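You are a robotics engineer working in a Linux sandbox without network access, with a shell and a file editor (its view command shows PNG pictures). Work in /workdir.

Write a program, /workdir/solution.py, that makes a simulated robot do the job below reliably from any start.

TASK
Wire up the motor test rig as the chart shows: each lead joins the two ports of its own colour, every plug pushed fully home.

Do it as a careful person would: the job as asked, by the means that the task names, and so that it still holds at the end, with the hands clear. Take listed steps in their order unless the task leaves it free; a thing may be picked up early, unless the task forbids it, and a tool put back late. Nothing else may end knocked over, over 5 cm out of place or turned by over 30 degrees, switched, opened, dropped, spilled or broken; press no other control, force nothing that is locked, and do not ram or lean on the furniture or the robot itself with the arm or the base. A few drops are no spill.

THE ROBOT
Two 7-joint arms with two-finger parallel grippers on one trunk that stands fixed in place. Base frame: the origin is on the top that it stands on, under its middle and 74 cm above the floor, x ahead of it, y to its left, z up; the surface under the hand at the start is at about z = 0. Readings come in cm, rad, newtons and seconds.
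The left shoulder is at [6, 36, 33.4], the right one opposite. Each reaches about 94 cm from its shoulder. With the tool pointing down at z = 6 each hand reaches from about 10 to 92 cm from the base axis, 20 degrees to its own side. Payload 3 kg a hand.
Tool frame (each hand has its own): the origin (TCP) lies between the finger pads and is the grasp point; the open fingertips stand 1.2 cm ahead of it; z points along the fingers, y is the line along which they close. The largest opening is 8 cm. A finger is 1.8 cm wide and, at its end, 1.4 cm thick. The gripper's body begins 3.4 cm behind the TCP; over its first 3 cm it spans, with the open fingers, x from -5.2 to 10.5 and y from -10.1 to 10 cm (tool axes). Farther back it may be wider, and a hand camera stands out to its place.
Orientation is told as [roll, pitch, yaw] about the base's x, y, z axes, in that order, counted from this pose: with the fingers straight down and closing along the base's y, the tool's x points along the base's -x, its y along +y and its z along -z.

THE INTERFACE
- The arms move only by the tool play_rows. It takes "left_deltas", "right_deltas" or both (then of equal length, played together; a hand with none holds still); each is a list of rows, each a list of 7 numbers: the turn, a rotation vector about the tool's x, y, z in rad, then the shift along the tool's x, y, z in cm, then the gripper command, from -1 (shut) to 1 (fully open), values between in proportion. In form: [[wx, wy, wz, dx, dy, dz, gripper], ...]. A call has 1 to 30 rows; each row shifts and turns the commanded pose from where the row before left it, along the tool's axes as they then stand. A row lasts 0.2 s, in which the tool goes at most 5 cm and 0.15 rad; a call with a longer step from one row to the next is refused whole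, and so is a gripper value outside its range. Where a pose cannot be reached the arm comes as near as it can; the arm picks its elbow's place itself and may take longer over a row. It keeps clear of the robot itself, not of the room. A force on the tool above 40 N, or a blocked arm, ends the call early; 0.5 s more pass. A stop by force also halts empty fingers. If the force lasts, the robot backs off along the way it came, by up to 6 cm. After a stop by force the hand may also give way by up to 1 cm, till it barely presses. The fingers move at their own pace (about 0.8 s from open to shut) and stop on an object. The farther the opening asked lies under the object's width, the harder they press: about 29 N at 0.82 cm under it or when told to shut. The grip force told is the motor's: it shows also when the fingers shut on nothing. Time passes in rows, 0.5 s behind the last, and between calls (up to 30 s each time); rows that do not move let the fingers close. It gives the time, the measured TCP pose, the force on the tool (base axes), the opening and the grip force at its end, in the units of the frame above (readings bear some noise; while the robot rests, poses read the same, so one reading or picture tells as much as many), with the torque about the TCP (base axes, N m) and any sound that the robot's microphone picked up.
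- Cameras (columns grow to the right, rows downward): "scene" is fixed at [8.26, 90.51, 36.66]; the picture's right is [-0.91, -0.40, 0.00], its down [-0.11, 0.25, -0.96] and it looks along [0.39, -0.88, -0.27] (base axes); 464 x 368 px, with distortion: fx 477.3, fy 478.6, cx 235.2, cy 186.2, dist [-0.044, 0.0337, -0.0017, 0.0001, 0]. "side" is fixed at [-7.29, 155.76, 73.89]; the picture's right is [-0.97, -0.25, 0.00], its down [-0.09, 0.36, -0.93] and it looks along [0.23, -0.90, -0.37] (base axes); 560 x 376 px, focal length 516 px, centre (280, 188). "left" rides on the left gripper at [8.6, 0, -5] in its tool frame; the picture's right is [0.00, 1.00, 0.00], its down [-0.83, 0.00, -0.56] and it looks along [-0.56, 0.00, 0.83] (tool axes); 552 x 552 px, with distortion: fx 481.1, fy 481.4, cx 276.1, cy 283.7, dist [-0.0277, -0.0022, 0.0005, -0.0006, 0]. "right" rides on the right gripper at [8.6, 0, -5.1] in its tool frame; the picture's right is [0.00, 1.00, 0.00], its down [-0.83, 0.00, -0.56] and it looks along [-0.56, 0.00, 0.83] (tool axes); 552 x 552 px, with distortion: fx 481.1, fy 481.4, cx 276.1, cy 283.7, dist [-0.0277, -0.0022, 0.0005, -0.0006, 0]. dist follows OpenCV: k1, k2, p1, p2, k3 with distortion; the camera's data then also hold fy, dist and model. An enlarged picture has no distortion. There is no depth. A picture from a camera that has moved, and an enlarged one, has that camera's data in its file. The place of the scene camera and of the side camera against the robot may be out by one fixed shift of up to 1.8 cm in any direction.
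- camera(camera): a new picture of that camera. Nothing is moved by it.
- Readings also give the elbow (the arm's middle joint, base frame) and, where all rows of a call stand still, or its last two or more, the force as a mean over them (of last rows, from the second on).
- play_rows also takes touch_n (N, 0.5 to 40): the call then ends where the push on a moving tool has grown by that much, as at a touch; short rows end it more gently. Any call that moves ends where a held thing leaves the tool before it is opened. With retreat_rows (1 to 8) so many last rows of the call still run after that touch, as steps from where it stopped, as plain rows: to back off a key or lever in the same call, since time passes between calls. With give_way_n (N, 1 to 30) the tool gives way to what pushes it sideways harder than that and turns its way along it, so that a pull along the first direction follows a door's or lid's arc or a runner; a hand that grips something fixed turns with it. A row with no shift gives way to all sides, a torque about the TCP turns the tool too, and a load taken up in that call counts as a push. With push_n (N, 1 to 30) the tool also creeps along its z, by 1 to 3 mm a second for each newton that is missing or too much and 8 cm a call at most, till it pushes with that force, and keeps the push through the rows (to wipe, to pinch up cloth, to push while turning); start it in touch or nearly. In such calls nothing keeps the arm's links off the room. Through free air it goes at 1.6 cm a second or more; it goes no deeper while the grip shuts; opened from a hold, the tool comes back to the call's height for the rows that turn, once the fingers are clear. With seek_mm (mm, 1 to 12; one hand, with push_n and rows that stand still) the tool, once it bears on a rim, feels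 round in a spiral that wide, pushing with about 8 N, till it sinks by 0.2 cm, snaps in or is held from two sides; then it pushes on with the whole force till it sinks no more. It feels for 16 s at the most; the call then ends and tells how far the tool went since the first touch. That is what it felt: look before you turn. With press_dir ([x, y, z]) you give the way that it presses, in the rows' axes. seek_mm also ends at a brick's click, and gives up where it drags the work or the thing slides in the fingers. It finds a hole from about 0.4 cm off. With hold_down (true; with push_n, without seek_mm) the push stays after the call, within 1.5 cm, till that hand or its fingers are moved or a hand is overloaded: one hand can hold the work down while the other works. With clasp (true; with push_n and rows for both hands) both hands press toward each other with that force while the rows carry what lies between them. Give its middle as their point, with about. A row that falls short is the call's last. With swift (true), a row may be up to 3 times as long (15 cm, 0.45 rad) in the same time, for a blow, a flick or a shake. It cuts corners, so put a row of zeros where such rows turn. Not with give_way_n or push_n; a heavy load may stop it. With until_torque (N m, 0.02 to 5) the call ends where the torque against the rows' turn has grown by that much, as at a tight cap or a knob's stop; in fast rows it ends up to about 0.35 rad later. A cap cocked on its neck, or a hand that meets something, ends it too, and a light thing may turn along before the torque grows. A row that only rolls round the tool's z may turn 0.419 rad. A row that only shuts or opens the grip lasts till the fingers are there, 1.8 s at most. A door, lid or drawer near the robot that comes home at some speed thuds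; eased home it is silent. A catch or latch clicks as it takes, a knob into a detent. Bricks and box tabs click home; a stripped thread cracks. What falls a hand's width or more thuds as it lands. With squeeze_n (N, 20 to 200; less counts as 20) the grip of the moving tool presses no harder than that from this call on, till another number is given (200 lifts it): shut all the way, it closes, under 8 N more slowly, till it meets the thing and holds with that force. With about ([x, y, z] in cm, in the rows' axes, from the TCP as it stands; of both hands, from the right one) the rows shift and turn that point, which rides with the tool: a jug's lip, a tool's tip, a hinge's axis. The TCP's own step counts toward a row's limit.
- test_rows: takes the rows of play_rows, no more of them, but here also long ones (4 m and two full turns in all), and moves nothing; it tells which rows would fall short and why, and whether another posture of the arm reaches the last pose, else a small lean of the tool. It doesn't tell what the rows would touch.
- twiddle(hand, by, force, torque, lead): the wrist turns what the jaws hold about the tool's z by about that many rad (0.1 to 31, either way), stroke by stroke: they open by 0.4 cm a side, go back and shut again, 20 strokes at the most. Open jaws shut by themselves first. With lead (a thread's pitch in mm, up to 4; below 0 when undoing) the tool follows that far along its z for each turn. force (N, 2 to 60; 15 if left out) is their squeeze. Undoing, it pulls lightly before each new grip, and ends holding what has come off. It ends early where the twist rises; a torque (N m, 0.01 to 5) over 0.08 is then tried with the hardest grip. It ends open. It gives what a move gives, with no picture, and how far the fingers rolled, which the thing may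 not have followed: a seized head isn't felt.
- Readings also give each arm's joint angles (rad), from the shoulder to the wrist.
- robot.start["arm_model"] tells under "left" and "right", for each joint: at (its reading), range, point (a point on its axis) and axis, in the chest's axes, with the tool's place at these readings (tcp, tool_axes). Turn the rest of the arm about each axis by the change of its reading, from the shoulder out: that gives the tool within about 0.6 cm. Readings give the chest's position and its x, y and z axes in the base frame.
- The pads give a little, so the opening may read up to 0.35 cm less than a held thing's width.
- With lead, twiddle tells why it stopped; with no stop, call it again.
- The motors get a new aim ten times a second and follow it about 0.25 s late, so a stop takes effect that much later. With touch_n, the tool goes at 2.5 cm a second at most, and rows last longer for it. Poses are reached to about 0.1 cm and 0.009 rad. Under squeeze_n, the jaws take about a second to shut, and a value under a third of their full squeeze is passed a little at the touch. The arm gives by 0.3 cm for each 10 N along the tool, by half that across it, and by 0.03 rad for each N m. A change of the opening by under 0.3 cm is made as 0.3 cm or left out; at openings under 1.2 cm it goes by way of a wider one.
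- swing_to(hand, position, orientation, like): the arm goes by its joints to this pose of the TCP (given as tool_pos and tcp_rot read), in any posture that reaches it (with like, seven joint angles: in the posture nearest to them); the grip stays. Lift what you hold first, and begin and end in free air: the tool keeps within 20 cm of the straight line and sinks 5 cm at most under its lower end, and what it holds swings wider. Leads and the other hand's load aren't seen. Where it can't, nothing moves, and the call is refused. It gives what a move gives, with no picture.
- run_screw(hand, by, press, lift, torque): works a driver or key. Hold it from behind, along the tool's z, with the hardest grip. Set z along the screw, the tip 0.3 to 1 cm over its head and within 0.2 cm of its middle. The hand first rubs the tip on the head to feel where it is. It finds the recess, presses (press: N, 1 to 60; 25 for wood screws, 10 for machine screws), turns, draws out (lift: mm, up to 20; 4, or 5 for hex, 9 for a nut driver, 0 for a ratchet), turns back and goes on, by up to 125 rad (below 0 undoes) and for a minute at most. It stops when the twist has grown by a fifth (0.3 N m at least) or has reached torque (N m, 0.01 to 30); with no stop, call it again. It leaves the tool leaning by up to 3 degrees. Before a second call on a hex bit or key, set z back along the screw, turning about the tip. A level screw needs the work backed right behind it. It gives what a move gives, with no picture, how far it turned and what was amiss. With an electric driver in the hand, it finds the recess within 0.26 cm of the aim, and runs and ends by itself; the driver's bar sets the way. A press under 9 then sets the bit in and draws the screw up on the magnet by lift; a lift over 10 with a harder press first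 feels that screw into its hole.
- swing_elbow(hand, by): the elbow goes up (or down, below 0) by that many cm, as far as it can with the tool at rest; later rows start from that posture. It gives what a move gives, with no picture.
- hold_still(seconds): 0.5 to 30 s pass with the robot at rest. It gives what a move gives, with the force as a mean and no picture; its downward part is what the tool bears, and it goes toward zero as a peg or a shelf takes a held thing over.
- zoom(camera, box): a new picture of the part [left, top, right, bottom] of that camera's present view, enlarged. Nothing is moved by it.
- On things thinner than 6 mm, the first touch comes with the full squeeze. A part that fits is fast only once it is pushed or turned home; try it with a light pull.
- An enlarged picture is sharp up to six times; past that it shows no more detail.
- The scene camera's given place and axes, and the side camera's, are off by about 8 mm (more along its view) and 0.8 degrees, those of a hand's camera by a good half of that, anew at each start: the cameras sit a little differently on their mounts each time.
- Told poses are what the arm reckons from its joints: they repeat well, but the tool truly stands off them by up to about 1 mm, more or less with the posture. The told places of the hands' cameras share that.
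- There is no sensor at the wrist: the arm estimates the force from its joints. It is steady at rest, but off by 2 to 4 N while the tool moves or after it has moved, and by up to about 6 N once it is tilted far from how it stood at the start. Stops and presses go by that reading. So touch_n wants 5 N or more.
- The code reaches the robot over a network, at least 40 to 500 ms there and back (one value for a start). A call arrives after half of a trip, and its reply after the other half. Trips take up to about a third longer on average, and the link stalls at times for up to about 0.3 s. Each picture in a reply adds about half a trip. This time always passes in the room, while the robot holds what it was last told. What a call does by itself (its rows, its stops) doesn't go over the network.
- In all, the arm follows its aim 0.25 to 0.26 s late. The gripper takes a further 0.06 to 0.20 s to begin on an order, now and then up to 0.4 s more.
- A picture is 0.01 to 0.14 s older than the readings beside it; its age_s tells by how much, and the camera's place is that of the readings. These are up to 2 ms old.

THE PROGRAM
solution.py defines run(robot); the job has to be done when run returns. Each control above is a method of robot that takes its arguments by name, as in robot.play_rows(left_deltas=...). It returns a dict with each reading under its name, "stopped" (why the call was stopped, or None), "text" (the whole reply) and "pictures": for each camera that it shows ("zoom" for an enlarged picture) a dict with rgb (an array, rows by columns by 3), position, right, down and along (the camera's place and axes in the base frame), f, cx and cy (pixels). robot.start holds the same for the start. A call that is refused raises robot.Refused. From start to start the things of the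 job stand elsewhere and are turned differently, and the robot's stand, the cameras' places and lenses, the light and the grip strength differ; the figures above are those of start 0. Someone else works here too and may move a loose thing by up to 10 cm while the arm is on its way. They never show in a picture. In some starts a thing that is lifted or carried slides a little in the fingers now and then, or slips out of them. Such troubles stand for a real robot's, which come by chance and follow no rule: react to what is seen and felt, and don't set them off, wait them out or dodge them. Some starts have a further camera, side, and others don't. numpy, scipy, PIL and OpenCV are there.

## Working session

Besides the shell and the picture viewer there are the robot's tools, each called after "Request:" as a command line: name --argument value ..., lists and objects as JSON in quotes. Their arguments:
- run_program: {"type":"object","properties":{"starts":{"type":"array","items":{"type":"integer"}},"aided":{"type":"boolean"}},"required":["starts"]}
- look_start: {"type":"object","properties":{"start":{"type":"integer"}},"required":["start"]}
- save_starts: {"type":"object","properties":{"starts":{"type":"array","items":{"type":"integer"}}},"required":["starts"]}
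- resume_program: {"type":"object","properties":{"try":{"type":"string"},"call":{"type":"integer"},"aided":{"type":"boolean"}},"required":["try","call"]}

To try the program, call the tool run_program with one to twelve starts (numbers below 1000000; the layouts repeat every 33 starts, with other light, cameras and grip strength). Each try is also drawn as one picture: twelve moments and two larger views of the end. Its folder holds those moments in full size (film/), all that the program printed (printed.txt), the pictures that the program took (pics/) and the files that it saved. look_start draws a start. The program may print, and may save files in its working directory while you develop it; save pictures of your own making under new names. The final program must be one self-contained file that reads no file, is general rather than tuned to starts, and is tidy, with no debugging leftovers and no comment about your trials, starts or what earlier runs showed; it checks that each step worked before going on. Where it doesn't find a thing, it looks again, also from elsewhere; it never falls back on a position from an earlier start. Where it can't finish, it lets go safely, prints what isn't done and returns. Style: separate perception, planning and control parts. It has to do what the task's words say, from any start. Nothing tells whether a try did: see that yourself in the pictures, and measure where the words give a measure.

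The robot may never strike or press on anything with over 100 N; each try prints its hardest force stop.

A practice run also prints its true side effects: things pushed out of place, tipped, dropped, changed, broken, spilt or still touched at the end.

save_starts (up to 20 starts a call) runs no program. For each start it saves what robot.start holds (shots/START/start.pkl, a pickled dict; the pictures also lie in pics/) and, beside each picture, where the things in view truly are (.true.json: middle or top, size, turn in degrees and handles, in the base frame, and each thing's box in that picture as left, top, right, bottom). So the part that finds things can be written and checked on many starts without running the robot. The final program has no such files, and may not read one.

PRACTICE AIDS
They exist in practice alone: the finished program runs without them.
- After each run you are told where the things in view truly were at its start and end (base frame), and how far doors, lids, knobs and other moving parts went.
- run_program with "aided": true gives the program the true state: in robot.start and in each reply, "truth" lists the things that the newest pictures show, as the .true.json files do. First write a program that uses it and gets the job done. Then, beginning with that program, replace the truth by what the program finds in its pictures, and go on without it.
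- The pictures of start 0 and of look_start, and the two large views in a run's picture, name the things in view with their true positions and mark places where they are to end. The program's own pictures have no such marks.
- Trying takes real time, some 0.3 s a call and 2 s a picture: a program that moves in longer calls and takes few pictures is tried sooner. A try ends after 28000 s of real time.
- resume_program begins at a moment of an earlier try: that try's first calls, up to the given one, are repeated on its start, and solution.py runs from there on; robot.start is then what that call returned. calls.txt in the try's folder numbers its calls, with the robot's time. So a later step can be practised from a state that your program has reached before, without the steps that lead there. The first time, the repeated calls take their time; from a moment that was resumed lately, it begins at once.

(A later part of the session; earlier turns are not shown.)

```bash
cd /workdir && sed -n 300,510p src/g_plans.py
```

```text
        cost[~self.clear_of_partner(hand, joints, RELEASE_OPENING)] = np.inf
        cost += np.maximum(0.5 - fingers, 0) + 20 * np.maximum(0.1 - fingers, 0)
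        if curl is not None:
            cost += errand.curls[bearing_of(poses[:, :3, :3] @ curl)]
        return ranked(map(Insertion, cost, rolls, poses, hover))

    def takers_grip(self, hand, errand):
        """The deepest grip that leaves the hand a fair choice of ways to bring the plug home, and those ways."""
        options = []
        for shallowness, depth in enumerate(GRIP_DEPTHS):
            grip = inline_hold(errand.shape, depth)
            insertions = self.insertions(hand, errand, grip, ROLLS, play=0.2)
            if insertions:
                options.append((shallowness ** 2 - np.sqrt(len(insertions)), grip, insertions))
        return ranked(options)[0][1:] if options else None

    def entries(self, errand, load, tool, favoured):
        """Ways to bring a plug over its port, each as shifts from the tool's pose at the seat.

        They come straight down and, to push away a cable that may lie there, from the side by turns."""
        shape, mouth = errand.shape, self.room.port(errand.port) + 2 * UP
        last = (shape.pin + 0.4) * UP
        options = []
        for side in BEARINGS[::3]:
            for rise in (0, 0.6, 1.5):
                poses = np.array([shifted(tool, last + rise * UP + far * side) for far in np.arange(0.5, 3.6, 0.5)])
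                plug = self.room.distance(shape.points(poses @ load.hold, 0, shape.pin + 0.3, shape.shoulder - 0.5))
                if ((plug > (0.35, 0.7, 0.7)).all()
                        and (self.hand_clearance(self.room.distance, poses, 2 * shape.radius) > 0.2).all()):
                    cost = rise - 1.5 - side @ favoured - 0.4 * min(self.room.loop_distance(mouth + 3.5 * side), 2)
                    low = last + rise * UP
                    options.append((cost, side, [3.5 * side + HOVER * UP, 3.5 * side + low, low, last]))
                    break
        while True:
            yield [last]
            if options:
                (_, tried, shifts), *rest = ranked(options)
                options = [(cost + 3 * max(side @ tried, 0) ** 2, side, more) for cost, side, more in rest]
                yield shifts

    def twisting(self, hand, joints, tool, tip):
        """Small turns, in the tool's axes, that twist an upright plug to and fro as far as there is room."""
        pivot, reaches = make_pose(apply(tool, tip)), []
        for step in (TWIST_STEP, -TWIST_STEP):
            poses = np.array([pivot @ turn("z", count * step) @ inverse(pivot) @ tool for count in range(4)])
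            room = self.hand_clearance(self.room.distance, poses, 1.1)
            poses = poses[np.cumprod(room > min(room[0] - 0.1, 0.1)) > 0]
            reaches.append(max(len(self.follows(hand, joints, poses[1:])), 1))
        return np.outer(np.repeat((1, -1, 1), (reaches[0], sum(reaches), reaches[1])), TWIST_STEP * tool[2, :3])

    def standing_grasps(self, shape, port, cable):
        """(cost, hand, grip, insertion) of the ways to take a plug in its port, the best first."""
        errand, options = Errand(shape, port, *[None] * 4), []
        for hand in HANDS:
            grip, insertions = self.takers_grip(hand, errand) or (None, ())
            options += [(way.cost + 4 * abs(way.pose[:3, 1] @ cable), hand, grip, way) for way in insertions]
        return ranked(options)

    # --- handing over ------------------------------------------------------------------------------

    def meetings(self, giver, joints, load, errand, grip, insertions, tries=80):
        """The ways to pass a plug on from the giver in this posture, the best first.

        The taker comes along the plug from behind, with the cable hanging out between its fingers."""
        taker, pull = other(giver), turning_cost(load.anchor)
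        now = self.arms[giver].poses(joints[None])[0]
        cost, gives, takes, rolls, cables = self.meeting_poses(giver, load, grip, (now @ load.hold)[:3, 3])
        outlets = np.sign(np.sum(takes[:, :3, 0] * cables, 1))
        curls = ((gives[:, :3, :3] @ load.curl)[:, None] @ takes[:, :3, :3])[:, 0]
        curls = unit(curls + 0.4 * outlets[:, None] * (1, 0, 0))
        onward = np.array([np.where(np.abs(np.sin(rolls - way.roll)) * load.shape.keyed < 0.01, way.cost, np.inf)
                           + errand.curls[bearing_of(curls @ way.pose[:3, :3].T)]
                           + pull * angle_between(takes, way.pose) for way in insertions])
        cost += 0.5 * (outlets > 0)
        guess = cost + onward.min(0) + pull * angle_between(gives, now)
        best = cheapest(guess, 20 * tries)
        for poses, opening in ((gives[best], PICK_OPENING), (takes[best], TAKE_OPENING)):
            room = self.hand_clearance(self.room.distance, poses, opening)
            loops = self.hand_clearance(self.room.loop_distance, poses, opening)
            for column in (cost, guess):
                column[best] += np.where(room > 0.5, 0.3 * np.maximum(2 - room, 0) + 0.25 * np.maximum(-loops, 0), np.inf)
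        best = best[cheapest(guess[best] + self.random.uniform(0, 1, len(best)), tries)]
        if not len(best):
            return []
        ways = [insertions[i] for i in onward[:, best].argmin(0)]
        giving, _, giving_cost = self.approaches(giver, gives[best], PICK_OPENING, HOVER, joints, pull)
        taking, hover, taking_cost = self.approaches(taker, takes[best], TAKE_OPENING, HOVER,
                                                     np.array([way.hover for way in ways]), pull)
        cost = cost[best] + giving_cost + taking_cost + [
            way.cost + errand.curls[bearing_of(way.pose[:3, :3] @ curl)] for way, curl in zip(ways, curls[best])]
        cost[self.arm_clearance(taker, taking, TAKE_OPENING, giving, PICK_OPENING, False) < 0.3] = np.inf
        return ranked(map(Meeting, cost, giving, rolls[best], hover, curls[best]))

    def meeting_poses(self, giver, load, grip, near):
        """Random meetings in which the hands form a V: their cost, the giver's and the taker's poses,
        the taker's roll about the plug, and which way the cable hangs."""
        side = self.arms[giver].side
        links, gaps = hand_links(load.hold, grip)
        choice = self.random.choice(np.flatnonzero(gaps >= min(gaps.max(), 0.8)), len(self.slants[giver]))
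        gives = self.slants[giver]
        pointing = (gives[:, :3, :3] @ links[choice, :3, 2:3])[..., 0]
        fit = (pointing[:, 2] < -0.3) & (side * pointing[:, 1] > -0.1) & (gaps[choice] > 0.4)
        gives, choice = gives[fit], choice[fit]
        plugs = gives @ load.hold
        cost, ends, cables = self.meeting_places(load, plugs[:, :3, 2], near)
        gives = shifted(gives, ends - apply(plugs, (0, 0, -load.shape.end)))
        takes = gives @ links[choice]
        askew = np.abs(np.sum(unit(np.cross(plugs[:, :3, 2], cables)) * takes[:, :3, 0], 1))
        cost += 2 * askew + side * (gives[:, 1, 2] - takes[:, 1, 2]) + 0.6 * np.maximum(2 - gaps[choice], 0)
        fit = np.isfinite(cost) & (askew < 0.6)
        return cost[fit], gives[fit], takes[fit], ROLLS[choice[fit]], cables[fit]

    def meeting_places(self, load, axes, near):
        """Random places for the ends of plugs that point along the axes: their cost, the places,
        and which way the cable hangs."""
        if load.anchor is None:
            ends = self.random.uniform((18, -28, Load.HANG), (42, 28, Load.HANG + 4), axes.shape)
            cables = np.tile(-UP, (len(axes), 1))
            cost = 0.4 * np.maximum(7 - self.room.rig_distance(ends * (1, 1, 0)), 0)
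        else:
            ends = load.anchor + self.random.uniform((-14, -14, 6), (14, 14, 17), axes.shape)
            cables = unit(unit(load.anchor + 3 * UP - ends) - 0.5 * UP)
            span = length(ends - 2 * axes - load.anchor - 5 * UP)
            cost = np.where(span < 14, 0.15 * np.abs(span - 11), np.inf)
        return cost + 0.08 * length(ends - near) + 1.5 * np.maximum(np.sum(axes * cables, 1) - 0.5, 0), ends, cables

    # --- laying the free end down ------------------------------------------------------------------

    def awkwardness(self, colour, places, yaws):
        """How hard a plug would be to take that lay at each place and pointed along its yaw."""
        heights = self.room.floor_height(places)
        tools = np.array([tool_pose(place + 1.5 * flat(yaw) + (height + 1.9) * UP, yaw)
                          for place, yaw, height in zip(places, yaws, heights)])
        rooms = [self.hand_clearance(self.room.distance, tools @ turn("z", flip), PICK_OPENING) for flip in (0, np.pi)]
        return (8 * (np.max(rooms, 0) < 0.3) + 1 * (np.min(rooms, 0) < 0.3) + 2 * heights + self.dislike(places)
                + 6 * self.floor.sample(places, self.floor.crowding(colour))
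                + 0.5 * np.maximum(2 - self.room.loop_distance(places + 3 * UP), 0))

    def layings(self, shape, port):
        """For each bearing from the port, the cost of laying the lead's free plug down there.
        The plug comes to rest some way off that bearing, so the neighbouring ones count too."""
        foot, yaws = self.room.port(port) * (1, 1, 0), np.arctan2(BEARINGS[:, 1], BEARINGS[:, 0])
        costs = np.mean([self.awkwardness(shape.colour, foot + far * BEARINGS, yaws) for far in (9, 11, 13, 15)], 0)
        weights = np.maximum(BEARINGS @ BEARINGS.T - np.cos(45 * DEG), 0)
        track = foot + np.arange(10, 25)[:, None, None] * BEARINGS
        costs = weights @ costs / weights.sum(1) + 2 * self.floor.sample(track, self.floor.crowding(shape.colour)).mean(0)
        return np.where(self.room.distance(track + 1.5 * UP).min(0) > 0.9, costs + self.laid[port], np.inf)

    def lay_downs(self, hand, errand, insertions, curl):
        """Ways to the port that draw the lead's free plug over a bare patch till it lies there, the best
        first. Each is its first posture, its poses, and the insertion that it leads to."""
        options = []
        for way in insertions:
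            costs = laying_costs(errand.layings, way.pose[:3, :3] @ curl)
            options += [(way.cost + cost - costs.min(), out, way) for cost, out in zip(costs, BEARINGS)]
        for _, out, way in ranked(options)[:60]:
            for lean in np.array((0, 20, 40)) * DEG:
                poses = [shifted(tilted(way.pose, np.cross(out, UP) * lean * far / 21), far * out + z * UP)
                         for far, z in LAYING_WAY]
                backward = np.concatenate([straight(b, a, 4) for a, b in zip(poses, poses[1:])][::-1])
                postures = self.follows(hand, way.hover, backward)
                if len(postures) == len(backward):
                    yield postures[-1], poses, way
                    break

    def bare_patches(self, colour, near):
        """Where a loose lead may be laid: the cost, the place of its held part, and the way it is drawn there."""
        places, yaws = grid((8, -36), (48, 37), 2, 0), np.arange(0, 360, 45) * DEG
        costs = np.mean([self.awkwardness(colour, places.reshape(-1, 3), np.full(places[..., 0].size, yaw))
                         for yaw in yaws[::2]], 0).reshape(places.shape[:2])
        costs = np.float32(costs + 0.3 * np.maximum(18 - places[..., 0], 0))
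        patches = []
        for place, yaw in itertools.product(places[1:-1:2, 1:-1:2].reshape(-1, 3), yaws):
            strip = place + apply(turn("z", yaw), grid((-18, -4), (4.1, 4.1), 2, 0).reshape(-1, 3))
            cells = (strip - places[0, 0])[:, 1::-1] / 2
            if (cells >= 0).all() and (cells <= np.array(costs.shape[::-1]) - 1).all():
                patches.append((lookup(costs, cells).mean() + 0.06 * length(place - near), place, flat(yaw)))
        return ranked(patches)

    def patches_around(self, load, near):
        """The same for a plug whose lead is plugged in at its other end."""
        outs = np.tile(BEARINGS, (4, 1))
        places = load.anchor * (1, 1, 0) + np.repeat((10, 12, 14, 16), len(BEARINGS))[:, None] * outs
        yaws = np.arctan2(outs[:, 1], outs[:, 0])
        costs = np.mean([self.awkwardness(load.shape.colour, places + off, yaws) for off in ring(2.5, 6)], 0)
        free = np.min([self.room.distance(places + far * outs + 1.5 * UP) for far in (-2, 0, 2)], 0) > 0.9
        return ranked(zip(np.where(free, costs + 0.15 * length(places - near), np.inf), places, outs))

    def set_downs(self, hand, joints, load):
        """Ways to put a held lead on the table, the best first: each its first posture and its poses."""
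        near = self.arms[hand].poses(joints[None])[0, :3, 3] * (1, 1, 0)
        if load.anchor is None:
            patches, run, drop = self.bare_patches(load.shape.colour, near), 16, Load.HANG
        else:
            patches, run, drop = self.patches_around(load, near), 2, 6
        for _, place, out in patches[:12]:
            height = self.room.floor_height(place) + max(FINGERTIP, load.hold[2, 3]) + 0.5
            poses = np.array([tool_pose(height * UP, yaw) for yaw in np.arange(0, 360, 30) * DEG])
            poses = shifted(poses, place - load.shape.centre(poses @ load.hold) * (1, 1, 0))
            low, _, cost = self.approaches(hand, poses, 6, HOVER, joints, turning_cost(load.anchor))
            cost -= 2 * (poses @ load.hold)[:, :3, 2] @ out
            for _, posture, pose in ranked(zip(cost, low, poses))[:3]:
                way = [shifted(pose, drop * UP - run * out), shifted(pose, 2 * UP - out), pose]
                backward = np.concatenate([straight(way[2], way[1], 4), straight(way[1], way[0], 4)])
                postures = self.follows(hand, posture, backward)
                if len(postures) == len(backward):
                    yield postures[-1], way
                    break
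```

```bash
cd /workdir && cat src/c_vision.py src/d1_rig.py src/d2_colours.py
```

```text
# =============================================================================
# Perception
# =============================================================================

class View:
    """A picture with its camera. mount corrects the told place of a hand's camera, and
    balls (centres, radii) are parts of the robot that may be in the way."""

    def __init__(self, picture, mount=np.eye(4), balls=((), ()), palette=None):
        axes = np.column_stack([picture["right"], picture["down"], picture["along"]])
        self.told = make_pose(picture["position"], Rotation.from_matrix(axes).as_matrix())
        self.pose = self.told @ mount
        self.image = np.ascontiguousarray(picture["rgb"], np.float32)
        self.focal = np.array([picture["f"], picture.get("fy", picture["f"])])
        self.centre = np.array([picture["cx"], picture["cy"]])
        self.dist = picture.get("dist", (0, 0, 0, 0, 0))
        self.depth = self.ball_depths(self.local(np.reshape(balls[0], (-1, 3))), np.array(balls[1]))
        self.depth[:2] = self.depth[-2:] = self.depth[:, :2] = self.depth[:, -2:] = 0
        self.shares = palette.shares(self.image) if palette else {}

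    @property
    def place(self):
        return self.pose[:3, 3]

    def local(self, points):
        return (np.asarray(points, float) - self.place) @ self.pose[:3, :3]

    def ball_depths(self, centres, radii):
        """For each pixel, the depth of the nearest ball that covers it."""
        size = self.image.shape[1::-1]
        pixels = np.stack(np.meshgrid(*(np.arange(1.5, n, 4) for n in size)), -1)
        rays = unit(np.dstack([(pixels - self.centre) / self.focal, np.ones(pixels.shape[:2])]))
        along = rays @ centres.T
        covered = (along > 0) & (along ** 2 > (centres ** 2).sum(1) - radii ** 2)
        depths = np.min(np.where(covered, centres[:, 2], 1e3), -1, initial=1e3)
        return cv2.resize(np.float32(depths), size, interpolation=cv2.INTER_NEAREST)

    def scale(self, point):
        """Pixels to the cm at the point."""
        return self.focal[0] / max(self.local(point)[2], 1)

    def project(self, points):
        local = self.local(points)
        depth = np.maximum(local[..., 2], 1e-3)
        x, y = local[..., 0] / depth, local[..., 1] / depth
        k1, k2, p1, p2, k3 = self.dist
        r2 = np.minimum(x * x + y * y, 1.5)
        radial = 1 + r2 * (k1 + r2 * (k2 + r2 * k3))
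        bent = np.stack([x * radial + 2 * p1 * x * y + p2 * (r2 + 2 * x * x),
                         y * radial + 2 * p2 * x * y + p1 * (r2 + 2 * y * y)], -1)
        return np.clip(bent * self.focal + self.centre, -1e4, 1e4)

    def shows(self, points):
        """Whether the points lie in the picture, and not behind the robot."""
        depth = self.local(points)[..., 2]
        return (depth > 1) & (depth < self.sample(points, self.depth))

    def sample(self, points, image=None):
        """The picture's (or another image's) values where the points appear."""
        return lookup(self.image if image is None else image, self.project(points))


def lookup(image, pixels):
    places = np.asarray(pixels, np.float32).reshape(-1, 2)
    padded = np.resize(places, (len(places) // 512 + 1, 512, 2))
    values = cv2.remap(image, padded, None, cv2.INTER_LINEAR, borderMode=cv2.BORDER_REPLICATE)
    return values.reshape(-1, *image.shape[2:])[:len(places)].reshape(np.shape(pixels)[:-1] + image.shape[2:])


def ring(radius, count=40):
    return radius * np.array([flat(angle) for angle in np.arange(count) * 2 * np.pi / count])


def grid(low, high, step, height):
    """Points on a level plane; x grows with the rows and y with the columns."""
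    x, y = np.meshgrid(*map(np.arange, low[:2], high[:2], np.broadcast_to(step, 2)), indexing="ij")
    return np.stack([x, y, np.full_like(x, height, float)], -1)
def find_rig(view):
    """The rig's rough pose from the pattern of its ports, or None."""
    step, height = 0.1, PORT_PLACES[4, 2]
    points = grid(view.place - 30, view.place + 30, step, height)
    brightness = np.log(view.sample(points).max(-1) + 15)
    rims = np.zeros(brightness.shape, np.float32)
    for inner, outer in zip(ring((DISC_RADIUS - 0.13) / step, 16), ring((DISC_RADIUS + 0.2) / step, 16)):
        rims += np.clip(moved(brightness, inner) - moved(brightness, outer), -0.2, 0.35) / (16 * 0.35)
    rims = cv2.dilate(rims * view.shows(points), np.ones((7, 7)))[::2, ::2]
    score, pose = best_placing(rims, points[::2, ::2], PORT_PLACES, np.ones(len(PORTS)), np.arange(-180, 180, 2))
    return pose if score > 0.45 else None


def find_chart(floor):
    """The pose of the chart's foot, where the bare table ends in a straight edge, or None."""
    half = CHART_WIDTH / 2
    edge, beyond = np.linspace(1 - half, half - 1, 20), [s * (half + d) for s in (-1, 1) for d in (1, 2, 3, 4)]
    spots = [(-0.5, y, 0) for y in edge] + [(0.5, y, 0) for y in edge] + [(0.7, y, 0) for y in beyond]
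    weights = np.r_[np.ones(20), -np.ones(20), np.ones(8)]
    bare = cv2.blur((2 * floor.shares["table"] - 1) * floor.seen, (2, 2))[::2, ::2]
    score, pose = best_placing(bare, floor.points[::2, ::2], spots, weights, np.arange(-30, 31))
    return pose if score > 0.55 else None


def best_placing(image, points, spots, weights, degrees):
    """The score and the pose on the table at which the spots meet the image's highest weighted mean."""
    step, best = points[1, 0, 0] - points[0, 0, 0], (-np.inf, None)
    for pose in (turn("z", yaw * DEG) for yaw in degrees):
        score = sum(w * moved(image, spot / step) for w, spot in zip(weights, apply(pose, spots))) / len(weights)
        score = cv2.blur(score, (2, 2))
        if score.max() > best[0]:
            best = (score.max(), shifted(pose, points.reshape(-1, 3)[score.argmax()] * (1, 1, 0)))
    return best


def moved(image, by):
    """The image in which each pixel holds the value found `by` (rows, columns) away."""
    return cv2.warpAffine(image, np.float32([[1, 0, -by[1]], [0, 1, -by[0]]]), image.shape[::-1])


def locate_discs(view, places, reach):
    """The middles of the ports' discs, which lie off their places by about one common shift
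    within reach; NaN where a disc is not seen."""
    brightness = cv2.GaussianBlur(view.image.max(-1), (0, 0), 0.7)

    def snap(middles, reach, step):
        shifts = grid((-reach, -reach), (reach, reach), step, 0).reshape(-1, 1, 1, 3)
        inner, outer = (view.sample(shifts + middles[:, None] + ring(DISC_RADIUS + d, 12), brightness)
                        for d in (-0.12, 0.15))
        return middles + shifts[np.clip(np.log((inner + 15) / (outer + 15)), -0.2, 0.3).sum((1, 2)).argmax(), 0]

    rays, radii = ring(1.0), DISC_RADIUS + np.linspace(-0.16, 0.16, 33)
    terms = np.column_stack([rays[:, :2], np.ones(len(rays))])
    discs = []
    for place in snap(places, reach, 0.13):
        place = snap(place[None], 0.42, 0.07)[0]
        for _ in range(2):
            drop = -np.gradient(view.sample(place + rays[:, None] * radii[:, None], brightness), axis=1)
            drop = np.maximum(drop - 0.5 * drop.max(1, keepdims=True), 0) + 1e-9
            fit, misses = robust_fit(terms, drop @ radii / drop.sum(1), 0.015)
            place = place + (*fit[:2], 0)
        good = np.mean(np.abs(misses) < 0.035) > 0.7 and view.shows(place + 1.2 * rays).all()
        discs.append(place if good else np.full(3, np.nan))
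    return np.array(discs)


def robust_fit(terms, values, scale):
    """Linear least squares that heeds outliers little: the factors and what is left over."""
    weights = np.ones(len(values))
    for widening in (8, 4, 2, 1, 1, 1):
        factors = np.linalg.lstsq(terms * weights[:, None], values * weights, rcond=None)[0]
        misses = values - terms @ factors
        weights = (1 + (misses / (scale * widening)) ** 2) ** -0.5
    return factors, misses


def calibrate(views, rig):
    """The camera's mount and the rig's pose that fit the ports in all views of one hand."""
    spread = np.array([0.5, 0.5, 0.5, 0.012, 0.012, 0.012, 2, 2, 0.05, 1e-3, 1e-3, 0.05])
    values = np.zeros(12)

    def places(x):
        for view in views:
            view.pose = view.told @ small_pose(x[:6])
        return apply(rig @ small_pose(x[6:]), PORT_PLACES)

    def misfit(x):
        ports = places(x)
        errors = [view.project(ports[seen]) - pixels for view, (seen, pixels) in zip(views, sightings)]
        return np.r_[np.concatenate(errors).ravel() / 3, x / spread]

    for reach in (2.6, 0.26):
        ports, sightings = places(values), []
        for view in views:
            discs = locate_discs(view, ports, reach)
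            seen = np.isfinite(discs[:, 0])
            seen &= seen.sum() >= 5
            sightings.append((seen, view.project(discs[seen])))
        if sum(seen.any() for seen, _ in sightings) < 3:
            raise Trouble("too few ports were seen")
        fit = least_squares(misfit, values, x_scale=spread, loss="soft_l1", f_scale=0.7)
        values = fit.x
    places(values)
    return small_pose(values[:6]), rig @ small_pose(values[6:])
def chroma(rgb):
    """log(R/G) and log(B/G), which shade and brightness leave nearly alone."""
    logs = np.log(rgb + 8)
    return logs[..., ::2] - logs[..., 1:2]


def lightness(rgb):
    return np.log(rgb + 8).mean(-1)


def soft_step(x):
    return 0.5 + 0.5 * np.tanh(x)


class Palette:
    """How one camera shows colours, gauged on the rig's grey plate and on the table around it."""

    HUES = {"red": (0.89, -0.11), "orange": (0.53, -0.71), "yellow": (0.09, -0.94), "blue": (-0.32, 0.68)}

    def __init__(self, view, rig):
        plate = view.sample(apply(rig, grid((-10, -10), (-6, 0), 0.5, RIG_PLATE[1][2]).reshape(-1, 3)))
        around = apply(rig, grid((-24, -20), (5, 26), 0.7, 0).reshape(-1, 3))
        table = view.sample(around[view.shows(around) & (box_distance(apply(inverse(rig), around), *RIG_PLATE) > 1)])
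        self.grey = np.median(chroma(plate), 0)
        self.tints = {"grey": np.zeros(2), "table": np.median(chroma(table), 0) - self.grey, **self.HUES}
        self.level = np.median(lightness(table))

    def port_colour(self, view, place):
        face = np.median(view.sample(place + ring(0.62)), 0)
        name = min(["grey", *self.HUES], key=lambda name: length(chroma(face) - self.grey - self.tints[name]))
        if name == "grey":
            return "white" if lightness(face) > self.level else "black"
        return name

    def shares(self, image):
        """For each colour, how far each pixel has it (0 to 1)."""
        image = cv2.GaussianBlur(image, (0, 0), 0.7)
        tint = chroma(image) - self.grey.astype(np.float32)
        clipped = soft_step((image - 245) / 5)
        fits = {}
        for name, centre in self.tints.items():
            strength = np.clip(tint @ unit(centre) / length(centre), 0.7, 1.5) if name in self.HUES else np.float32(1)
            misses = tint - strength[..., None] * np.float32(centre)
            misses[..., 0] *= 1 - clipped[..., 0] * (misses[..., 0] < 0)
            misses[..., 1] *= 1 - 0.4 * clipped[..., 1] * (misses[..., 1] > 0)
            fits[name] = 1 / (0.006 + (misses ** 2).sum(-1, dtype=np.float32)) ** 2
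        total = sum(fits.values())
        shares = {name: fit / total for name, fit in fits.items()}
        light = lightness(image) - self.level
        nearby = [cv2.GaussianBlur(cv2.resize(a, (24, 24), interpolation=cv2.INTER_AREA), (0, 0), 1.5)
                  for a in (light * shares["table"], shares["table"] + 0.03)]
        light -= cv2.resize(nearby[0] / nearby[1], light.shape[::-1])
        shares["white"] = shares["grey"] * soft_step((light + 0.05) / 0.25)
        dark = shares["table"] * soft_step((-0.55 - light) / 0.15)
        shares["black"] = shares["grey"] * soft_step((-0.3 - light) / 0.25) + dark
        shares["table"] -= dark
        shares["brass"] = shares["yellow"] + shares["orange"]
        return {name: np.float32(share) for name, share in shares.items()}


class Floor:
    """A map of the colours on the table, as they were last seen."""

    STEP = 0.2

    def __init__(self):
        self.points = grid((-6, -54), (70, 50), self.STEP, 0.2)
        self.seen = np.zeros(self.points.shape[:2], np.float32)
        self.shares = {name: 0 * self.seen for name in ("table", *COLOURS)}

    def take_in(self, view, room):
        shown = view.shows(self.points)
        points = self.points[shown]
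        self.seen[shown] = 1
        beyond_rig = room.rig_distance(points) > 0.6
        for name, share in self.shares.items():
            share[shown] = view.sample(points, view.shares[name]) * (beyond_rig | (name not in ("black", "white")))

    def forget(self, colour):
        self.shares[colour][:] = 0

    def cover(self):
        """Maps of what the leads cover, and of what their plugs do."""
        leads = sum(self.shares[colour] for colour in COLOURS)
        return leads, cv2.morphologyEx(leads, cv2.MORPH_OPEN, np.ones((3, 3)))

    def crowding(self, colour):
        """A map of how near the other leads lie (0 to 1); what was never seen counts half."""
        leads = np.float32(sum(self.shares[name] for name in COLOURS if name != colour) > 0.55)
        leads = cv2.morphologyEx(leads, cv2.MORPH_OPEN, np.ones((2, 1))) + cv2.morphologyEx(
            leads, cv2.MORPH_OPEN, np.ones((1, 2)))
        gaps = self.STEP * cv2.distanceTransform(np.uint8(leads == 0), cv2.DIST_L2, 3)
        return np.maximum(np.clip((3.5 - gaps) / 2, 0, 1), 0.5 - 0.5 * self.seen)

    def strands(self, colour):
        """Places where a lead runs straight for a while, and the angle at which it runs."""
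        share, yaws = self.shares[colour], np.arange(0, 180, 10) * DEG
        places = self.points[(share > 0.6) & (cv2.blur(share, (2, 2)) > 0.5)]
        strip = grid((-1.2, -0.9), (1.21, 0.91), 0.3, 0)
        profiles = np.array([self.sample(places[:, None, None] + apply(turn("z", yaw), strip), share).mean(1)
                             for yaw in yaws]).reshape(len(yaws), len(places), strip.shape[1])
        scores = profiles @ np.array([-1, -0.2, 0.1, 1, 0.1, -0.2, -1])
        strands = []
        for i in np.argsort(-scores.max(0)):
            if scores[:, i].max() > 0.6 and all(length(places[i] - place) > 1.2 for place, _ in strands):
                strands.append((places[i], yaws[scores[:, i].argmax()]))
        return strands

    def sample(self, points, image):
        return lookup(image, (points - self.points[0, 0])[..., 1::-1] / self.STEP)

    def curl(self, shape, plug):
        """The level direction, square to a lying plug, in which the rest of its lead lies."""
        ahead = unit(plug[:3, 2] * (1, 1, 0))
        aside = np.cross(UP, ahead)
        spots = grid((-13, 1.2), (0, 6), 0.2, 0).reshape(-1, 3)
        sides = [self.sample(plug[:3, 3] + spots[:, :1] * ahead + side * spots[:, 1:2] * aside,
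                             self.shares[shape.colour]).mean() for side in (1, -1)]
        return aside if sides[0] > sides[1] else -aside
```

```bash
cd /workdir && cat src/d3_plugs.py; cat dev/x_dev.py dev/x_t1.py dev/b.sh dev/x_e9.py
```

```text
def lying_poses(middles, yaws, shape, slopes=0.0):
    """Plug poses with the body's middle at these places; the pin points along the yaw."""
    yaws, slopes = np.broadcast_arrays(yaws, slopes)
    poses = np.tile(np.eye(4), (len(yaws), 1, 1))
    poses[:, :3, :3] = Rotation.from_euler("yz", np.column_stack([-90 * DEG - slopes, yaws + np.pi])).as_matrix()
    poses[:, :3, 3] = middles + shape.middle * poses[:, :3, 2]
    return poses


def plug_scores(view, shape, poses):
    """How much the picture looks like a plug at each pose (1 at best), and how much of it is in view."""
    tips, axes = poses[:, None, :3, 3], poses[:, None, :3, 2]
    across = unit(np.cross(axes, tips - view.place))

    def share(colour, stations, widths, peak=False):
        aside = np.array([side * w for w in widths for side in (-1, 1)])[:, None]
        points = (tips - np.reshape(stations, (-1, 1)) * axes)[:, :, None] + aside * across[:, None]
        seen = view.shows(points)
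        values = view.sample(points, view.shares[colour]) * seen
        if peak:
            return values.max(2).mean(1)
        return values.sum((1, 2)) / (seen.sum((1, 2)) + 0.5)

    colour, r = shape.colour, shape.radius
    stations = np.linspace(shape.pin + 0.2, shape.shoulder - 0.15, 5)
    body = share(colour, stations, (0.12, r - 0.17))
    pin = share(shape.pin_colour, np.linspace(0.15, shape.pin - 0.3, 3), (0.1,), peak=True)
    cable = share(colour, shape.end + np.array([0.1, 0.8, 1.2]), (0.08, 0.3), peak=True)
    flanks = share(colour, stations, (r + 0.22, r + 0.45))
    ends = share(colour, (shape.pin - 0.7, shape.pin - 0.4, shape.neck + 0.15, shape.end), (r,))
    ahead = share(colour, (-0.4, -0.8), (0.08, 0.3), peak=True)
    score = body * (0.62 + 0.2 * pin + 0.18 * cable) - 0.7 * flanks - 0.35 * ends - 0.12 * ahead
    return score, view.shows(tips - stations[:, None] * axes).mean(1)


def polish(score, start, spread, random, rounds=5, count=120):
    """Climb from start to the values that score best, by ever narrower random trials."""
    best = np.array(start, float)
    for narrowing in 0.55 ** np.arange(rounds):
        trials = best + np.vstack([0 * best, random.normal(0, narrowing, (count, len(best))) * spread])
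        scores = score(trials)
        best = trials[scores.argmax()]
    return best, scores.max()


def find_plugs(view, shape, room, least=0.5):
    """(score, pose) of the plugs of one colour that lie in view, the best first."""
    points = grid(view.place - 32, view.place + 32, 0.2, 0)
    points[..., 2] = room.floor_height(points) + shape.radius
    share = view.sample(points, view.shares[shape.colour]) * view.shows(points)
    blobs = cv2.GaussianBlur(share, (0, 0), 1.5) - cv2.GaussianBlur(share, (0, 0), 6)
    ridge = (blobs > 0.25) & (blobs > cv2.dilate(blobs, np.ones((3, 3))) - 0.04)
    middles = points[ridge][np.argsort(-blobs[ridge])]
    middles = middles[room.in_sight(middles, view.place)][:1000]
    yaws = np.arange(0, 360, 15) * DEG
    scores = np.array([plug_scores(view, shape, lying_poses(middles, np.full(len(middles), yaw), shape))[0]
                       for yaw in yaws]).reshape(len(yaws), -1) if len(middles) else np.zeros((1, 1))
    random, found = np.random.default_rng(0), []
    while scores.max() > 0.6 * least and len(found) < 6:
        yaw, index = np.unravel_index(scores.argmax(), scores.shape)
        middle = middles[index]
        scores[:, length(middles - middle) < 1.0] = 0

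        def poses(x):
            return lying_poses(middle + x[:, :3], x[:, 3], shape)

        x, score = max((polish(lambda x: np.prod(plug_scores(view, shape, poses(x)), 0),
                               (0, 0, 0, yaws[yaw] + half), (0.2, 0.2, 0, 0.1), random) for half in (0, np.pi)),
                       key=lambda result: result[1])
        found.append((score, poses(x[None])[0]))
    return distinct([(score, pose) for score, pose in found if score > least], shape)


def distinct(found, shape):
    """The best of each cluster of (score, pose), the best first."""
    kept = []
    for score, pose in sorted(found, key=lambda plug: -plug[0]):
        if all(length(shape.centre(pose) - shape.centre(near)) > 1.1 for _, near in kept):
            kept.append((score, pose))
    return kept


def outline(view, pose, corners, spacing=0.08):
    """Points (in the plug's frame) on the outline of a convex part, with the outline's outward normals."""
    pixels = view.project(apply(pose, corners))
    hull = cv2.convexHull(np.float32(pixels), returnPoints=False)[:, 0]
    hull = np.r_[hull, hull[0]]
    sides = np.diff(pixels[hull], axis=0)
    way = np.r_[0, np.cumsum(length(sides))]
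    marks = np.arange(0, way[-1], spacing * view.scale(pose[:3, 3]))
    normals = unit(sides[np.searchsorted(way, marks, "right") - 1, ::-1] * (1, -1))
    return np.column_stack([np.interp(marks, way, corners[hull, i]) for i in range(3)]), normals


def plug_edges(view, shape, pose, bladed):
    """For each of the plug's parts: the points of its outline, their normals, and whether it is the blade."""
    def turned(*rings):
        return np.concatenate([ring(radius, 8 if bladed else 32) - behind * UP for behind, radius in rings])

    def before(behind, corners):
        points, normals = outline(view, pose, corners)
        return points[-points[:, 2] < behind], normals[-points[:, 2] < behind], False

    face, eye = (shape.pin, shape.radius), apply(inverse(pose), view.place)
    yield before(shape.neck - 0.05, turned(face, (shape.shoulder, shape.radius), (shape.neck, 0.25)))
    if unit(eye)[2] > 0.25:
        yield before(shape.neck, turned(face))
    if not shape.keyed:
        yield before(shape.pin - 0.35, turned((0.05, 0.13), (0.2, 0.2), (shape.pin, 0.2)))
    elif bladed:
        for corners in blade_faces(shape, eye):
            points, normals = outline(view, pose, corners, 0.05)
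            to_face = (shape.pin + points[:, 2:]) / (points[:, 2:] - eye[2])
            hidden = length((points + to_face * (eye - points))[:, :2]) < shape.radius + 0.05
            free = ~(hidden & (eye[2] < -shape.pin)) & (points[:, 2] > 0.08 - shape.pin)
            yield points[free], normals[free], True


def blade_faces(shape, eye):
    """The corners of those faces of a blade that are well seen from a place in the plug's frame."""
    signs, middle = np.array(list(itertools.product((-1, 1), repeat=3))), -shape.pin / 2 * UP
    corners = middle + signs * (BLADE_WIDTH, BLADE_THICKNESS, shape.pin) / 2
    return [corners[signs[:, axis] * facing > 0] for axis, facing in enumerate(unit(eye - middle))
            if abs(facing) > 0.05 and (axis < 2 or facing > 0)]


def edge_strengths(view, pixels, width, from_dark):
    """How clearly the colour changes, or turns lighter, at each of the pixels, which run in rows (0 to 1)."""
    profiles = np.pad(np.log(lookup(view.image, pixels) + 8), ((0, 0), (width, width), (0, 0)), "edge")
    sums = np.cumsum(profiles, 1)
    steps = (sums[:, 2 * width:] + sums[:, :-2 * width] - 2 * sums[:, width:-width]) / (0.55 * width)
    return np.tanh(length(np.maximum(steps, 0) if from_dark else steps))


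def edge_terms(view, shape, pose, reach, freedoms):
    """For points on the plug's outline: how a small move of the plug shifts them outward, their normals,
    and how far out the picture has the edge (cm; NaN where it has none)."""
    scale, offsets, rows = view.scale(shape.centre(pose)), np.linspace(-1, 1, 41) * (reach + 0.06), []
    spacing = offsets[1] - offsets[0]
    for points, normals, is_blade in plug_edges(view, shape, pose, freedoms == 6):
        shown = view.shows(apply(pose, points))
        points, normals = points[shown], normals[shown]
        pixels = view.project(apply(pose, points))
        steps = edge_strengths(view, pixels[:, None] + normals[:, None] * offsets[:, None] * scale,
                               max(int((0.07 if freedoms == 6 else 0.11) / spacing), 3), is_blade)
        at = np.clip((steps - 0.2 * np.abs(offsets) / reach).argmax(1), 1, len(offsets) - 2)
        before, peak, after = (np.take_along_axis(steps, at[:, None] + d, 1)[:, 0] for d in (-1, 0, 1))
        fraction = np.clip((before - after) / np.minimum(2 * (before + after - 2 * peak), -1e-6), -0.5, 0.5)
        found = np.where(peak > 0.35, offsets[at] + (fraction + 0.5) * spacing, np.nan)
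        moves = [view.project(apply(pose @ shape.nudge(0.01 * axis), points)) - pixels for axis in np.eye(freedoms)]
        rows.append(((np.array(moves) * normals).sum(-1).T / (0.01 * scale), normals, found))
    return [np.concatenate(column) for column in zip(*rows)]


def fit_outline(views, doubts, shape, guess, spread, first=0.0, reaches=(0.45, 0.35, 0.22, 0.15, 0.12)):
    """Lay the plug's outline on the pictures. doubts tells by how much each view may be shifted (cm), and
    spread by how much the guess may be off (as in PlugShape.nudge; a sixth value brings in the blade).
    Gives the pose and, for each view, by how much the outline's points miss their edges."""
    count = len(spread)
    values = np.r_[first + np.zeros(count), np.zeros(3 * len(views))]
    spread = np.r_[spread, np.ravel([(doubt, doubt, 0.03) for doubt in doubts])]
    for reach in reaches:
        terms, misses, pose = [], [], guess @ shape.nudge(values[:count])
        for view, at in zip(views, itertools.count(count, 3)):
            slide = values[at:at + 2] @ view.pose[:3, :2].T
            moves, normals, found = edge_terms(view, shape, shifted(pose, slide), reach, count)
            terms.append(np.pad(moves, ((0, 0), (0, 3 * len(views)))))
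            terms[-1][:, at:at + 3] = np.column_stack([normals, np.ones(len(normals))])
            misses.append(found - values[at + 2])
        valid = np.isfinite(np.concatenate(misses))
        all_terms, all_misses = np.concatenate(terms)[valid], np.concatenate(misses)[valid]
        change = np.zeros(len(values))
        for noise in reach * np.array([1, 0.5, 0.3, 0.2, 0.15]):
            weights = 1 / (0.05 ** 2 * (1 + ((all_misses - all_terms @ change) / noise) ** 2))
            change = np.linalg.solve(all_terms.T * weights @ all_terms + np.diag(spread ** -2.0),
                                     all_terms.T * weights @ all_misses - values / spread ** 2)
        values += change
    misses = [np.nan_to_num(miss - term @ change, nan=1) for term, miss in zip(terms, misses)]
    return guess @ shape.nudge(values[:count]), misses


def fit_plug(*arguments):
    """Like fit_outline, but gives for each view the share of the outline that fits."""
    pose, misses = fit_outline(*arguments)
    return pose, [np.sum(np.abs(miss) < 0.045) / (len(miss) + 10) for miss in misses]


def fit_blade(views, doubts, shape, guess, spread):
    """The pose of a plug with a blade, whose roll may be any, and the share of its outline that fits."""
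    def fitted(start, *steps):
        mix = (inverse(start) @ guess)[:3, :3] ** 2
        turned = np.sqrt(np.r_[mix @ np.square(spread[:3]), mix[:2, :2] @ np.square(spread[3:]), 0.05])
        pose, misses = fit_outline(views, doubts, shape, start, turned, *steps)
        hits = np.exp(-(np.concatenate(misses) / 0.025) ** 2)
        return -np.sum(hits - 0.2), pose, hits.mean()

    _, rough, _ = ranked(fitted(guess @ turn("z", roll)) for roll in np.arange(-90, 90, 15) * DEG)[0]
    return ranked(fitted(rough @ turn("z", roll), 0.0, (0.08, 0.06, 0.04))
                  for roll in np.arange(-45, 46, 5) * DEG)[0][1:]


def squared(hold):
    """The hold turned about the plug's axis till the plug's y lies along the tool's."""
    return hold @ turn("z", np.arctan2(-hold[1, 0], hold[1, 1]))


def track_plug(view, doubt, shape, hold, spread):
    """Like fit_plug in one view, for a held plug, which may have slid; all is in the tool's frame."""
    guess = squared(hold)

    def score(trials):
        poses = np.array([guess @ shape.nudge(values) for values in trials])
        return plug_scores(view, shape, poses)[0] - 0.01 * ((trials / spread) ** 2).sum(1)

    rough, _ = polish(score, np.zeros(5), np.array(spread), np.random.default_rng(0), count=250)
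    near, far = (fit_plug([view], [doubt], shape, guess, spread, first) for first in (0.0, rough))
    pose, (fit,) = far if far[1][0] > near[1][0] + 0.1 else near
    return pose @ inverse(guess) @ hold, fit


def track_blade(views, shape, hold):
    """Like fit_blade, for a held plug; of the two rolls that look alike, it keeps to the hold's."""
    seen, fit = fit_blade(views, [0.02] * len(views), shape, squared(hold), (0.25, 0.15, 0.25, 0.03, 0.15))
    return seen @ turn("z", np.pi * (seen[:3, 0] @ hold[:3, 0] < 0)), fit


def locate_resting_plug(views, shape, guess, room):
    """A plug's pose from a view from above and others from the side, and the share of its outline
    that fits. Unless they show otherwise, it lies flat."""
    middle, yaw = shape.centre(guess), np.arctan2(guess[1, 2], guess[0, 2])
    ray, doubts = views[0].place - middle, [1e-3] + [0.05] * (len(views) - 1)
    rises, slopes = grid((-0.6, -48 * DEG), (3.5, 49 * DEG), (0.15, 6 * DEG), 0).reshape(-1, 3).T[:2]
    options = []
    for pointing in (yaw, yaw + np.pi):
        poses = lying_poses(middle + rises[:, None] * ray / ray[2], pointing, shape, slopes)
        scores = sum(plug_scores(view, shape, poses)[0] for view in views) - 0.05 * (np.abs(rises) + np.abs(slopes))
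        free, fits = fit_plug(views, doubts, shape, poses[scores.argmax()], (0.3, 0.3, 0.4, 0.15, 0.15))
        centre = shape.centre(free)
        rest = room.floor_height(centre) + shape.radius
        level = lying_poses((*centre[:2], rest), [np.arctan2(free[1, 2], free[0, 2])], shape)[0]
        level, level_fits = fit_plug(views, doubts, shape, level, (0.04, 0.4, 0.4, 0.1, 0.02))
        raised = (abs(free[2, 2]) > 0.08 or centre[2] > rest + 0.2) and sum(fits) > sum(level_fits) + 0.08
        pose, fits = (free, fits) if raised else (level, level_fits)
        likeness = sum(plug_scores(view, shape, pose[None])[0][0] for view in views)
        options.append((sum(fits) + likeness, pose, np.mean(fits)))
    return max(options, key=lambda option: option[0])[1:]


def resting_roll(views, shape, plug):
    """By how much a lying plug has to be turned about its axis to have its blade as the views show it."""
    seen, _ = fit_blade(views, [1e-3] + [0.05] * (len(views) - 1), shape, plug, (0.05, 0.05, 0.05, 0.02, 0.02))
    return np.arctan2(seen[:3, 0] @ plug[:3, 1], seen[:3, 0] @ plug[:3, 0])
import pickle,time,traceback,functools
np.set_printoptions(precision=2,suppress=True,linewidth=200)
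class Dev:
    F=None; n=0; robot=None; fits=[]; job=None; truth=None; depth=0; quiet=False; states=[]
def note(*a): print(*a,file=Dev.F); Dev.F.flush()
class Spy:
    def __init__(s,r): s.r=r; s.start=r.start; s.Refused=r.Refused
    def __getattr__(s,name):
        def f(**k):
            Dev.n+=1
            try: r=getattr(s.r,name)(**k)
            except s.Refused as e: note(f'   #{Dev.n} {name} REFUSED',str(e)[:300]); raise
            if 'truth' in r and r['truth']: Dev.truth=r['truth']
            if 'stopped' in r and 'left_tool_pos' in r:
                h=k.get('hand') or ('left' if 'left_deltas' in k else 'right')
                extra=[l for l in r['text'].splitlines() if l.startswith('heard') or 'short' in l or 'slid' in l]
                o={a:b for a,b in k.items() if a not in('hand','left_deltas','right_deltas','position','orientation','like','press_dir','about')}
                if not Dev.quiet or r['stopped']: note(f'   #{Dev.n} t{r["t"]:.0f} {name[:4]} {h[0]}',np.array(r[h+'_tool_pos']),np.round(np.array(r[h+'_tcp_rot'])/DEG).astype(int),'w',r[h+'_grip_width'],'F',np.array(r[h+'_ft_force']).round(0),o or '',(r['stopped'] or '').split('; the commanded')[0].split('hand): ')[-1],' '.join(extra)[:300])
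            else: note(f'   #{Dev.n} {name}',k)
            return r
        return f
def brief(a):
    if isinstance(a,PlugShape): return a.colour
    if isinstance(a,Errand): return f'{a.shape.colour}>{a.port}'
    if isinstance(a,Load): return f'curl{a.curl}'
    if isinstance(a,(str,int,np.integer)): return str(a)
    return '.'
def trace(cls,name):
    f=getattr(cls,name)
    @functools.wraps(f)
    def g(self,*a,**k):
        note(f'> {name}',*map(brief,a),'cpu',round(time.process_time()))
        return f(self,*a,**k)
    setattr(cls,name,g)
def pack(v):
    ok,b=cv2.imencode('.jpg',v.image.astype(np.uint8)[:,:,::-1],[cv2.IMWRITE_JPEG_QUALITY,97,cv2.IMWRITE_JPEG_SAMPLING_FACTOR,cv2.IMWRITE_JPEG_SAMPLING_FACTOR_444])
    return dict(jpg=b,pose=v.pose,focal=v.focal,centre=v.centre,dist=v.dist,**v.dev)
_vi=View.__init__
def _vinit(s,picture,mount=np.eye(4),balls=((),()),palette=None,*a,**k):
    _vi(s,picture,mount,balls,palette,*a,**k); s.dev=dict(balls=balls,palette=palette and dict(vars(palette)),n=Dev.n,truth=Dev.truth,tools=Dev.job and {h:(Dev.job.hands.pose(h),Dev.job.hands.width(h)) for h in HANDS})
View.__init__=_vinit
def logged(kind,views,shape,guess,pose,fit,**more):
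    d=inverse(guess)@pose; c=apply(pose,(0,0,-shape.end/2))
    T=[t for t in (Dev.truth or []) if t['name']==shape.colour+' plug']
    t=min(T,key=lambda t:length(c-t['centre'])) if T else None
    held=kind in('hold','blade'); t=None if kind not in('rest','near') else t
    note('   fit',len(Dev.fits),kind,shape.colour,*(('tip',pose[:3,3],'tilt',np.round(pose[:2,2]/DEG),'abs',round((np.arctan2(pose[1,0],pose[0,0])/DEG+90)%180-90)) if held else (c,'slope',round(np.arcsin(pose[2,2])/DEG))),'moved',shape.centre(d)+shape.middle*UP,d[:2,2],'roll',round(np.arctan2(d[1,0],d[0,0])/DEG),'fit',np.round(fit,2),*(('| err',c-t['centre'],t['tilt']) if t and length(c-t['centre'])<4 else ()))
    Dev.fits.append(dict(kind=kind,views=[pack(v) for v in views],colour=shape.colour,guess=guess,pose=pose,fits=fit,n=Dev.n,**more))
def caller(): return traceback.extract_stack()[-3].name
_fit,_track,_rest,_blade=fit_plug,track_plug,locate_resting_plug,track_blade
def fit_plug(views,doubts,shape,guess,spread,*a):
    r=_fit(views,doubts,shape,guess,spread,*a)
    if caller()=='pick_up': logged('near',views,shape,guess,*r)
    return r
def track_plug(view,doubt,shape,hold,spread):
    r=_track(view,doubt,shape,hold,spread); logged('over' if caller()=='hand_over' else 'hold',[view],shape,hold,*r); return r
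def locate_resting_plug(views,shape,guess,room):
    r=_rest(views,shape,guess,room); logged('rest',views,shape,guess,*r); return r
def track_blade(V,shape,hold):
    r=_blade(V,shape,hold); logged('blade',V,shape,hold,*r); return r
_tap=Job.tap
def _ltap(s,hand,plug):
    Dev.quiet=True
    try: r=_tap(s,hand,plug)
    finally: Dev.quiet=False
    m=min((shifted(seated_pose(s.room.rig,p,PlugShape('white')),.92*UP) for p in (8,9)),key=lambda m:length((m-r)[:3,3])); d=inverse(m)@r; e=inverse(m)@plug
    note(f'   #{Dev.n} tap want',e[:2,3],'got',d[:3,3],'tw',round((np.arctan2(d[1,0],d[0,0])/DEG+90)%180-90),'F',np.round(s.hands.reading[hand+'_ft_force']),'snap'*s.hands.heard('snap')); return r
Job.tap=_ltap
_ld=Job.lay_down
def _lld(s,hand,errand,ways):
    w=_ld(s,hand,errand,ways); c=w.pose[:3,:3]@s.loads[hand].curl; note('   curl',round(np.arctan2(c[1],c[0])/DEG)%360); return w
Job.lay_down=_lld
_up=Planner.useful_picks
def _lup(s,errand,plug,curl):
    r=_up(s,errand,plug,curl)
    if not r:
        note('   no useful pick; picks:',len(s.picks(errand.shape,plug)),'state',len(Dev.states))
        Dev.states.append(dict(colour=errand.shape.colour,port=errand.port,anchor_port=errand.anchor_port,plug=plug,curl=curl,room=pickle.dumps(vars(s.room)),seen=s.floor.seen.astype(np.float16),shares={k:v.astype(np.float16) for k,v in s.floor.shares.items()},mishaps=s.mishaps))
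    return r
Planner.useful_picks=_lup
for _n in [n for n in vars(Job) if n not in('__init__','go','go_to_any','rest','look_at','wired','errand','grasp','hover','take_up','let_go','tap','look_from_side','go_over_port','disc_offset','ROUNDS','ATTEMPTS') and not n.startswith('__') and callable(getattr(Job,n)) and not isinstance(vars(Job)[n],staticmethod)]: trace(Job,_n)
def snap(tag,point=None):
    J=Dev.job; R=J.hands.robot
    try:
        h=min(HANDS,key=lambda h:J.hands.pose(h)[2,3]); p=J.hands.pose(h)[:3,3]
        note('   SNAP',tag); R.camera(camera=h); R.camera(camera=other(h))
        v=View(R.start['pictures']['scene']); u=np.clip(v.project(p*(1,1,.6)),(70,70),(394,298)); R.zoom(camera='scene',box=[int(x) for x in np.r_[u-70,u+70]])
    except Exception as e: note('snap failed',e)
_rec=Job.recover
def _lrec(s): snap('recover'); return _rec(s)
Job.recover=_lrec
_sd=Job.set_down
def _lsd(s,hand):
    had=hand in s.loads; c=had and s.loads[hand].shape.colour; r=_sd(s,hand)
    if had: note('   set down at',s.spots[c])
    return r
Job.set_down=_lsd
_do=Job.disc_offset
def _ldo(s,hand,place):
    r=_do(s,hand,place); note('   disc',r); return r
Job.disc_offset=_ldo
def dev_run(robot,body):
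    Dev.F=open('log.txt','w')
    try:
        Dev.job=Job(Spy(robot)); body(Dev.job)
    except Exception as e:
        traceback.print_exc(file=Dev.F); print('EXC',str(e)[:100])
    pickle.dump((Dev.job.rigs,[pack(v) for v in getattr(Dev.job,'port_views',[])],dict(Dev.job.room.seated)),open('ports.pkl','wb'))
    pickle.dump(Dev.states,open('states.pkl','wb'))
    pickle.dump(Dev.fits,open('fits.pkl','wb')); Dev.F.close()

_print=print; Dev.msgs=[]
def print(*a,**k):
    if 'file' in k: return _print(*a,**k)
    m=' '.join(map(str,a)); note('TROUBLE',m); Dev.msgs.append(f'#{Dev.n} '+m.replace(' lead:',':').replace('the ','').split('; commanded')[0][:70])
def run(robot):
    def body(job):
        job.ROUNDS=1; job.ATTEMPTS=4; job.wire_up()
    dev_run(robot,body)
    _print(len(Dev.job.room.seated),'cpu',round(time.process_time()),' / '.join(Dev.msgs)[:900])
#!/bin/bash
cd /workdir; python3 dev/build.py dev/x_dev.py dev/${1:-x_t1}.py; python3 -c "import ast;ast.parse(open('solution.py').read())"
np.set_printoptions(suppress=True,precision=2)
MODE='shoulder'
def run(robot):
    H=Hands(robot); h=min(HANDS,key=lambda h:H.pose(h)[2,3]); H.opening[h]=1.7; T=H.pose(h)
    def show(t):
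        tr=robot.camera(camera=h)['truth']; z=[(p['centre'][2],p['foot_top_z'],p['tilt']) for p in tr if 'plug' in p['name'] and length(np.array(p['centre'][:2])-T[:2,3])<1]
        print(t,H.pose(h)[:3,3],np.round(H.force(h)),H.width(h),z)
    def relax(): H.play(h,[shifted(H.pose(h),H.force(h)*(.015,.015,.03))])
    def push(f,n=10): H.stand(h,n,push_n=f,press_dir=(-H.pose(h)[2,:3]).tolist())
    show('start')
    if MODE=='shoulder':
        H.play(h,straight(T,shifted(T,2*UP),.7)); H.fingers(h,.7); show('neck')
        for f in (8,15,28): push(f); show(f'push{f}')
    else:
        H.fingers(h,0); show('grip')
        for f in (15,28): push(f); show(f'push{f}')
    relax(); show('relax'); H.fingers(h,1.7); H.shift(h,2*UP); show('end')
```

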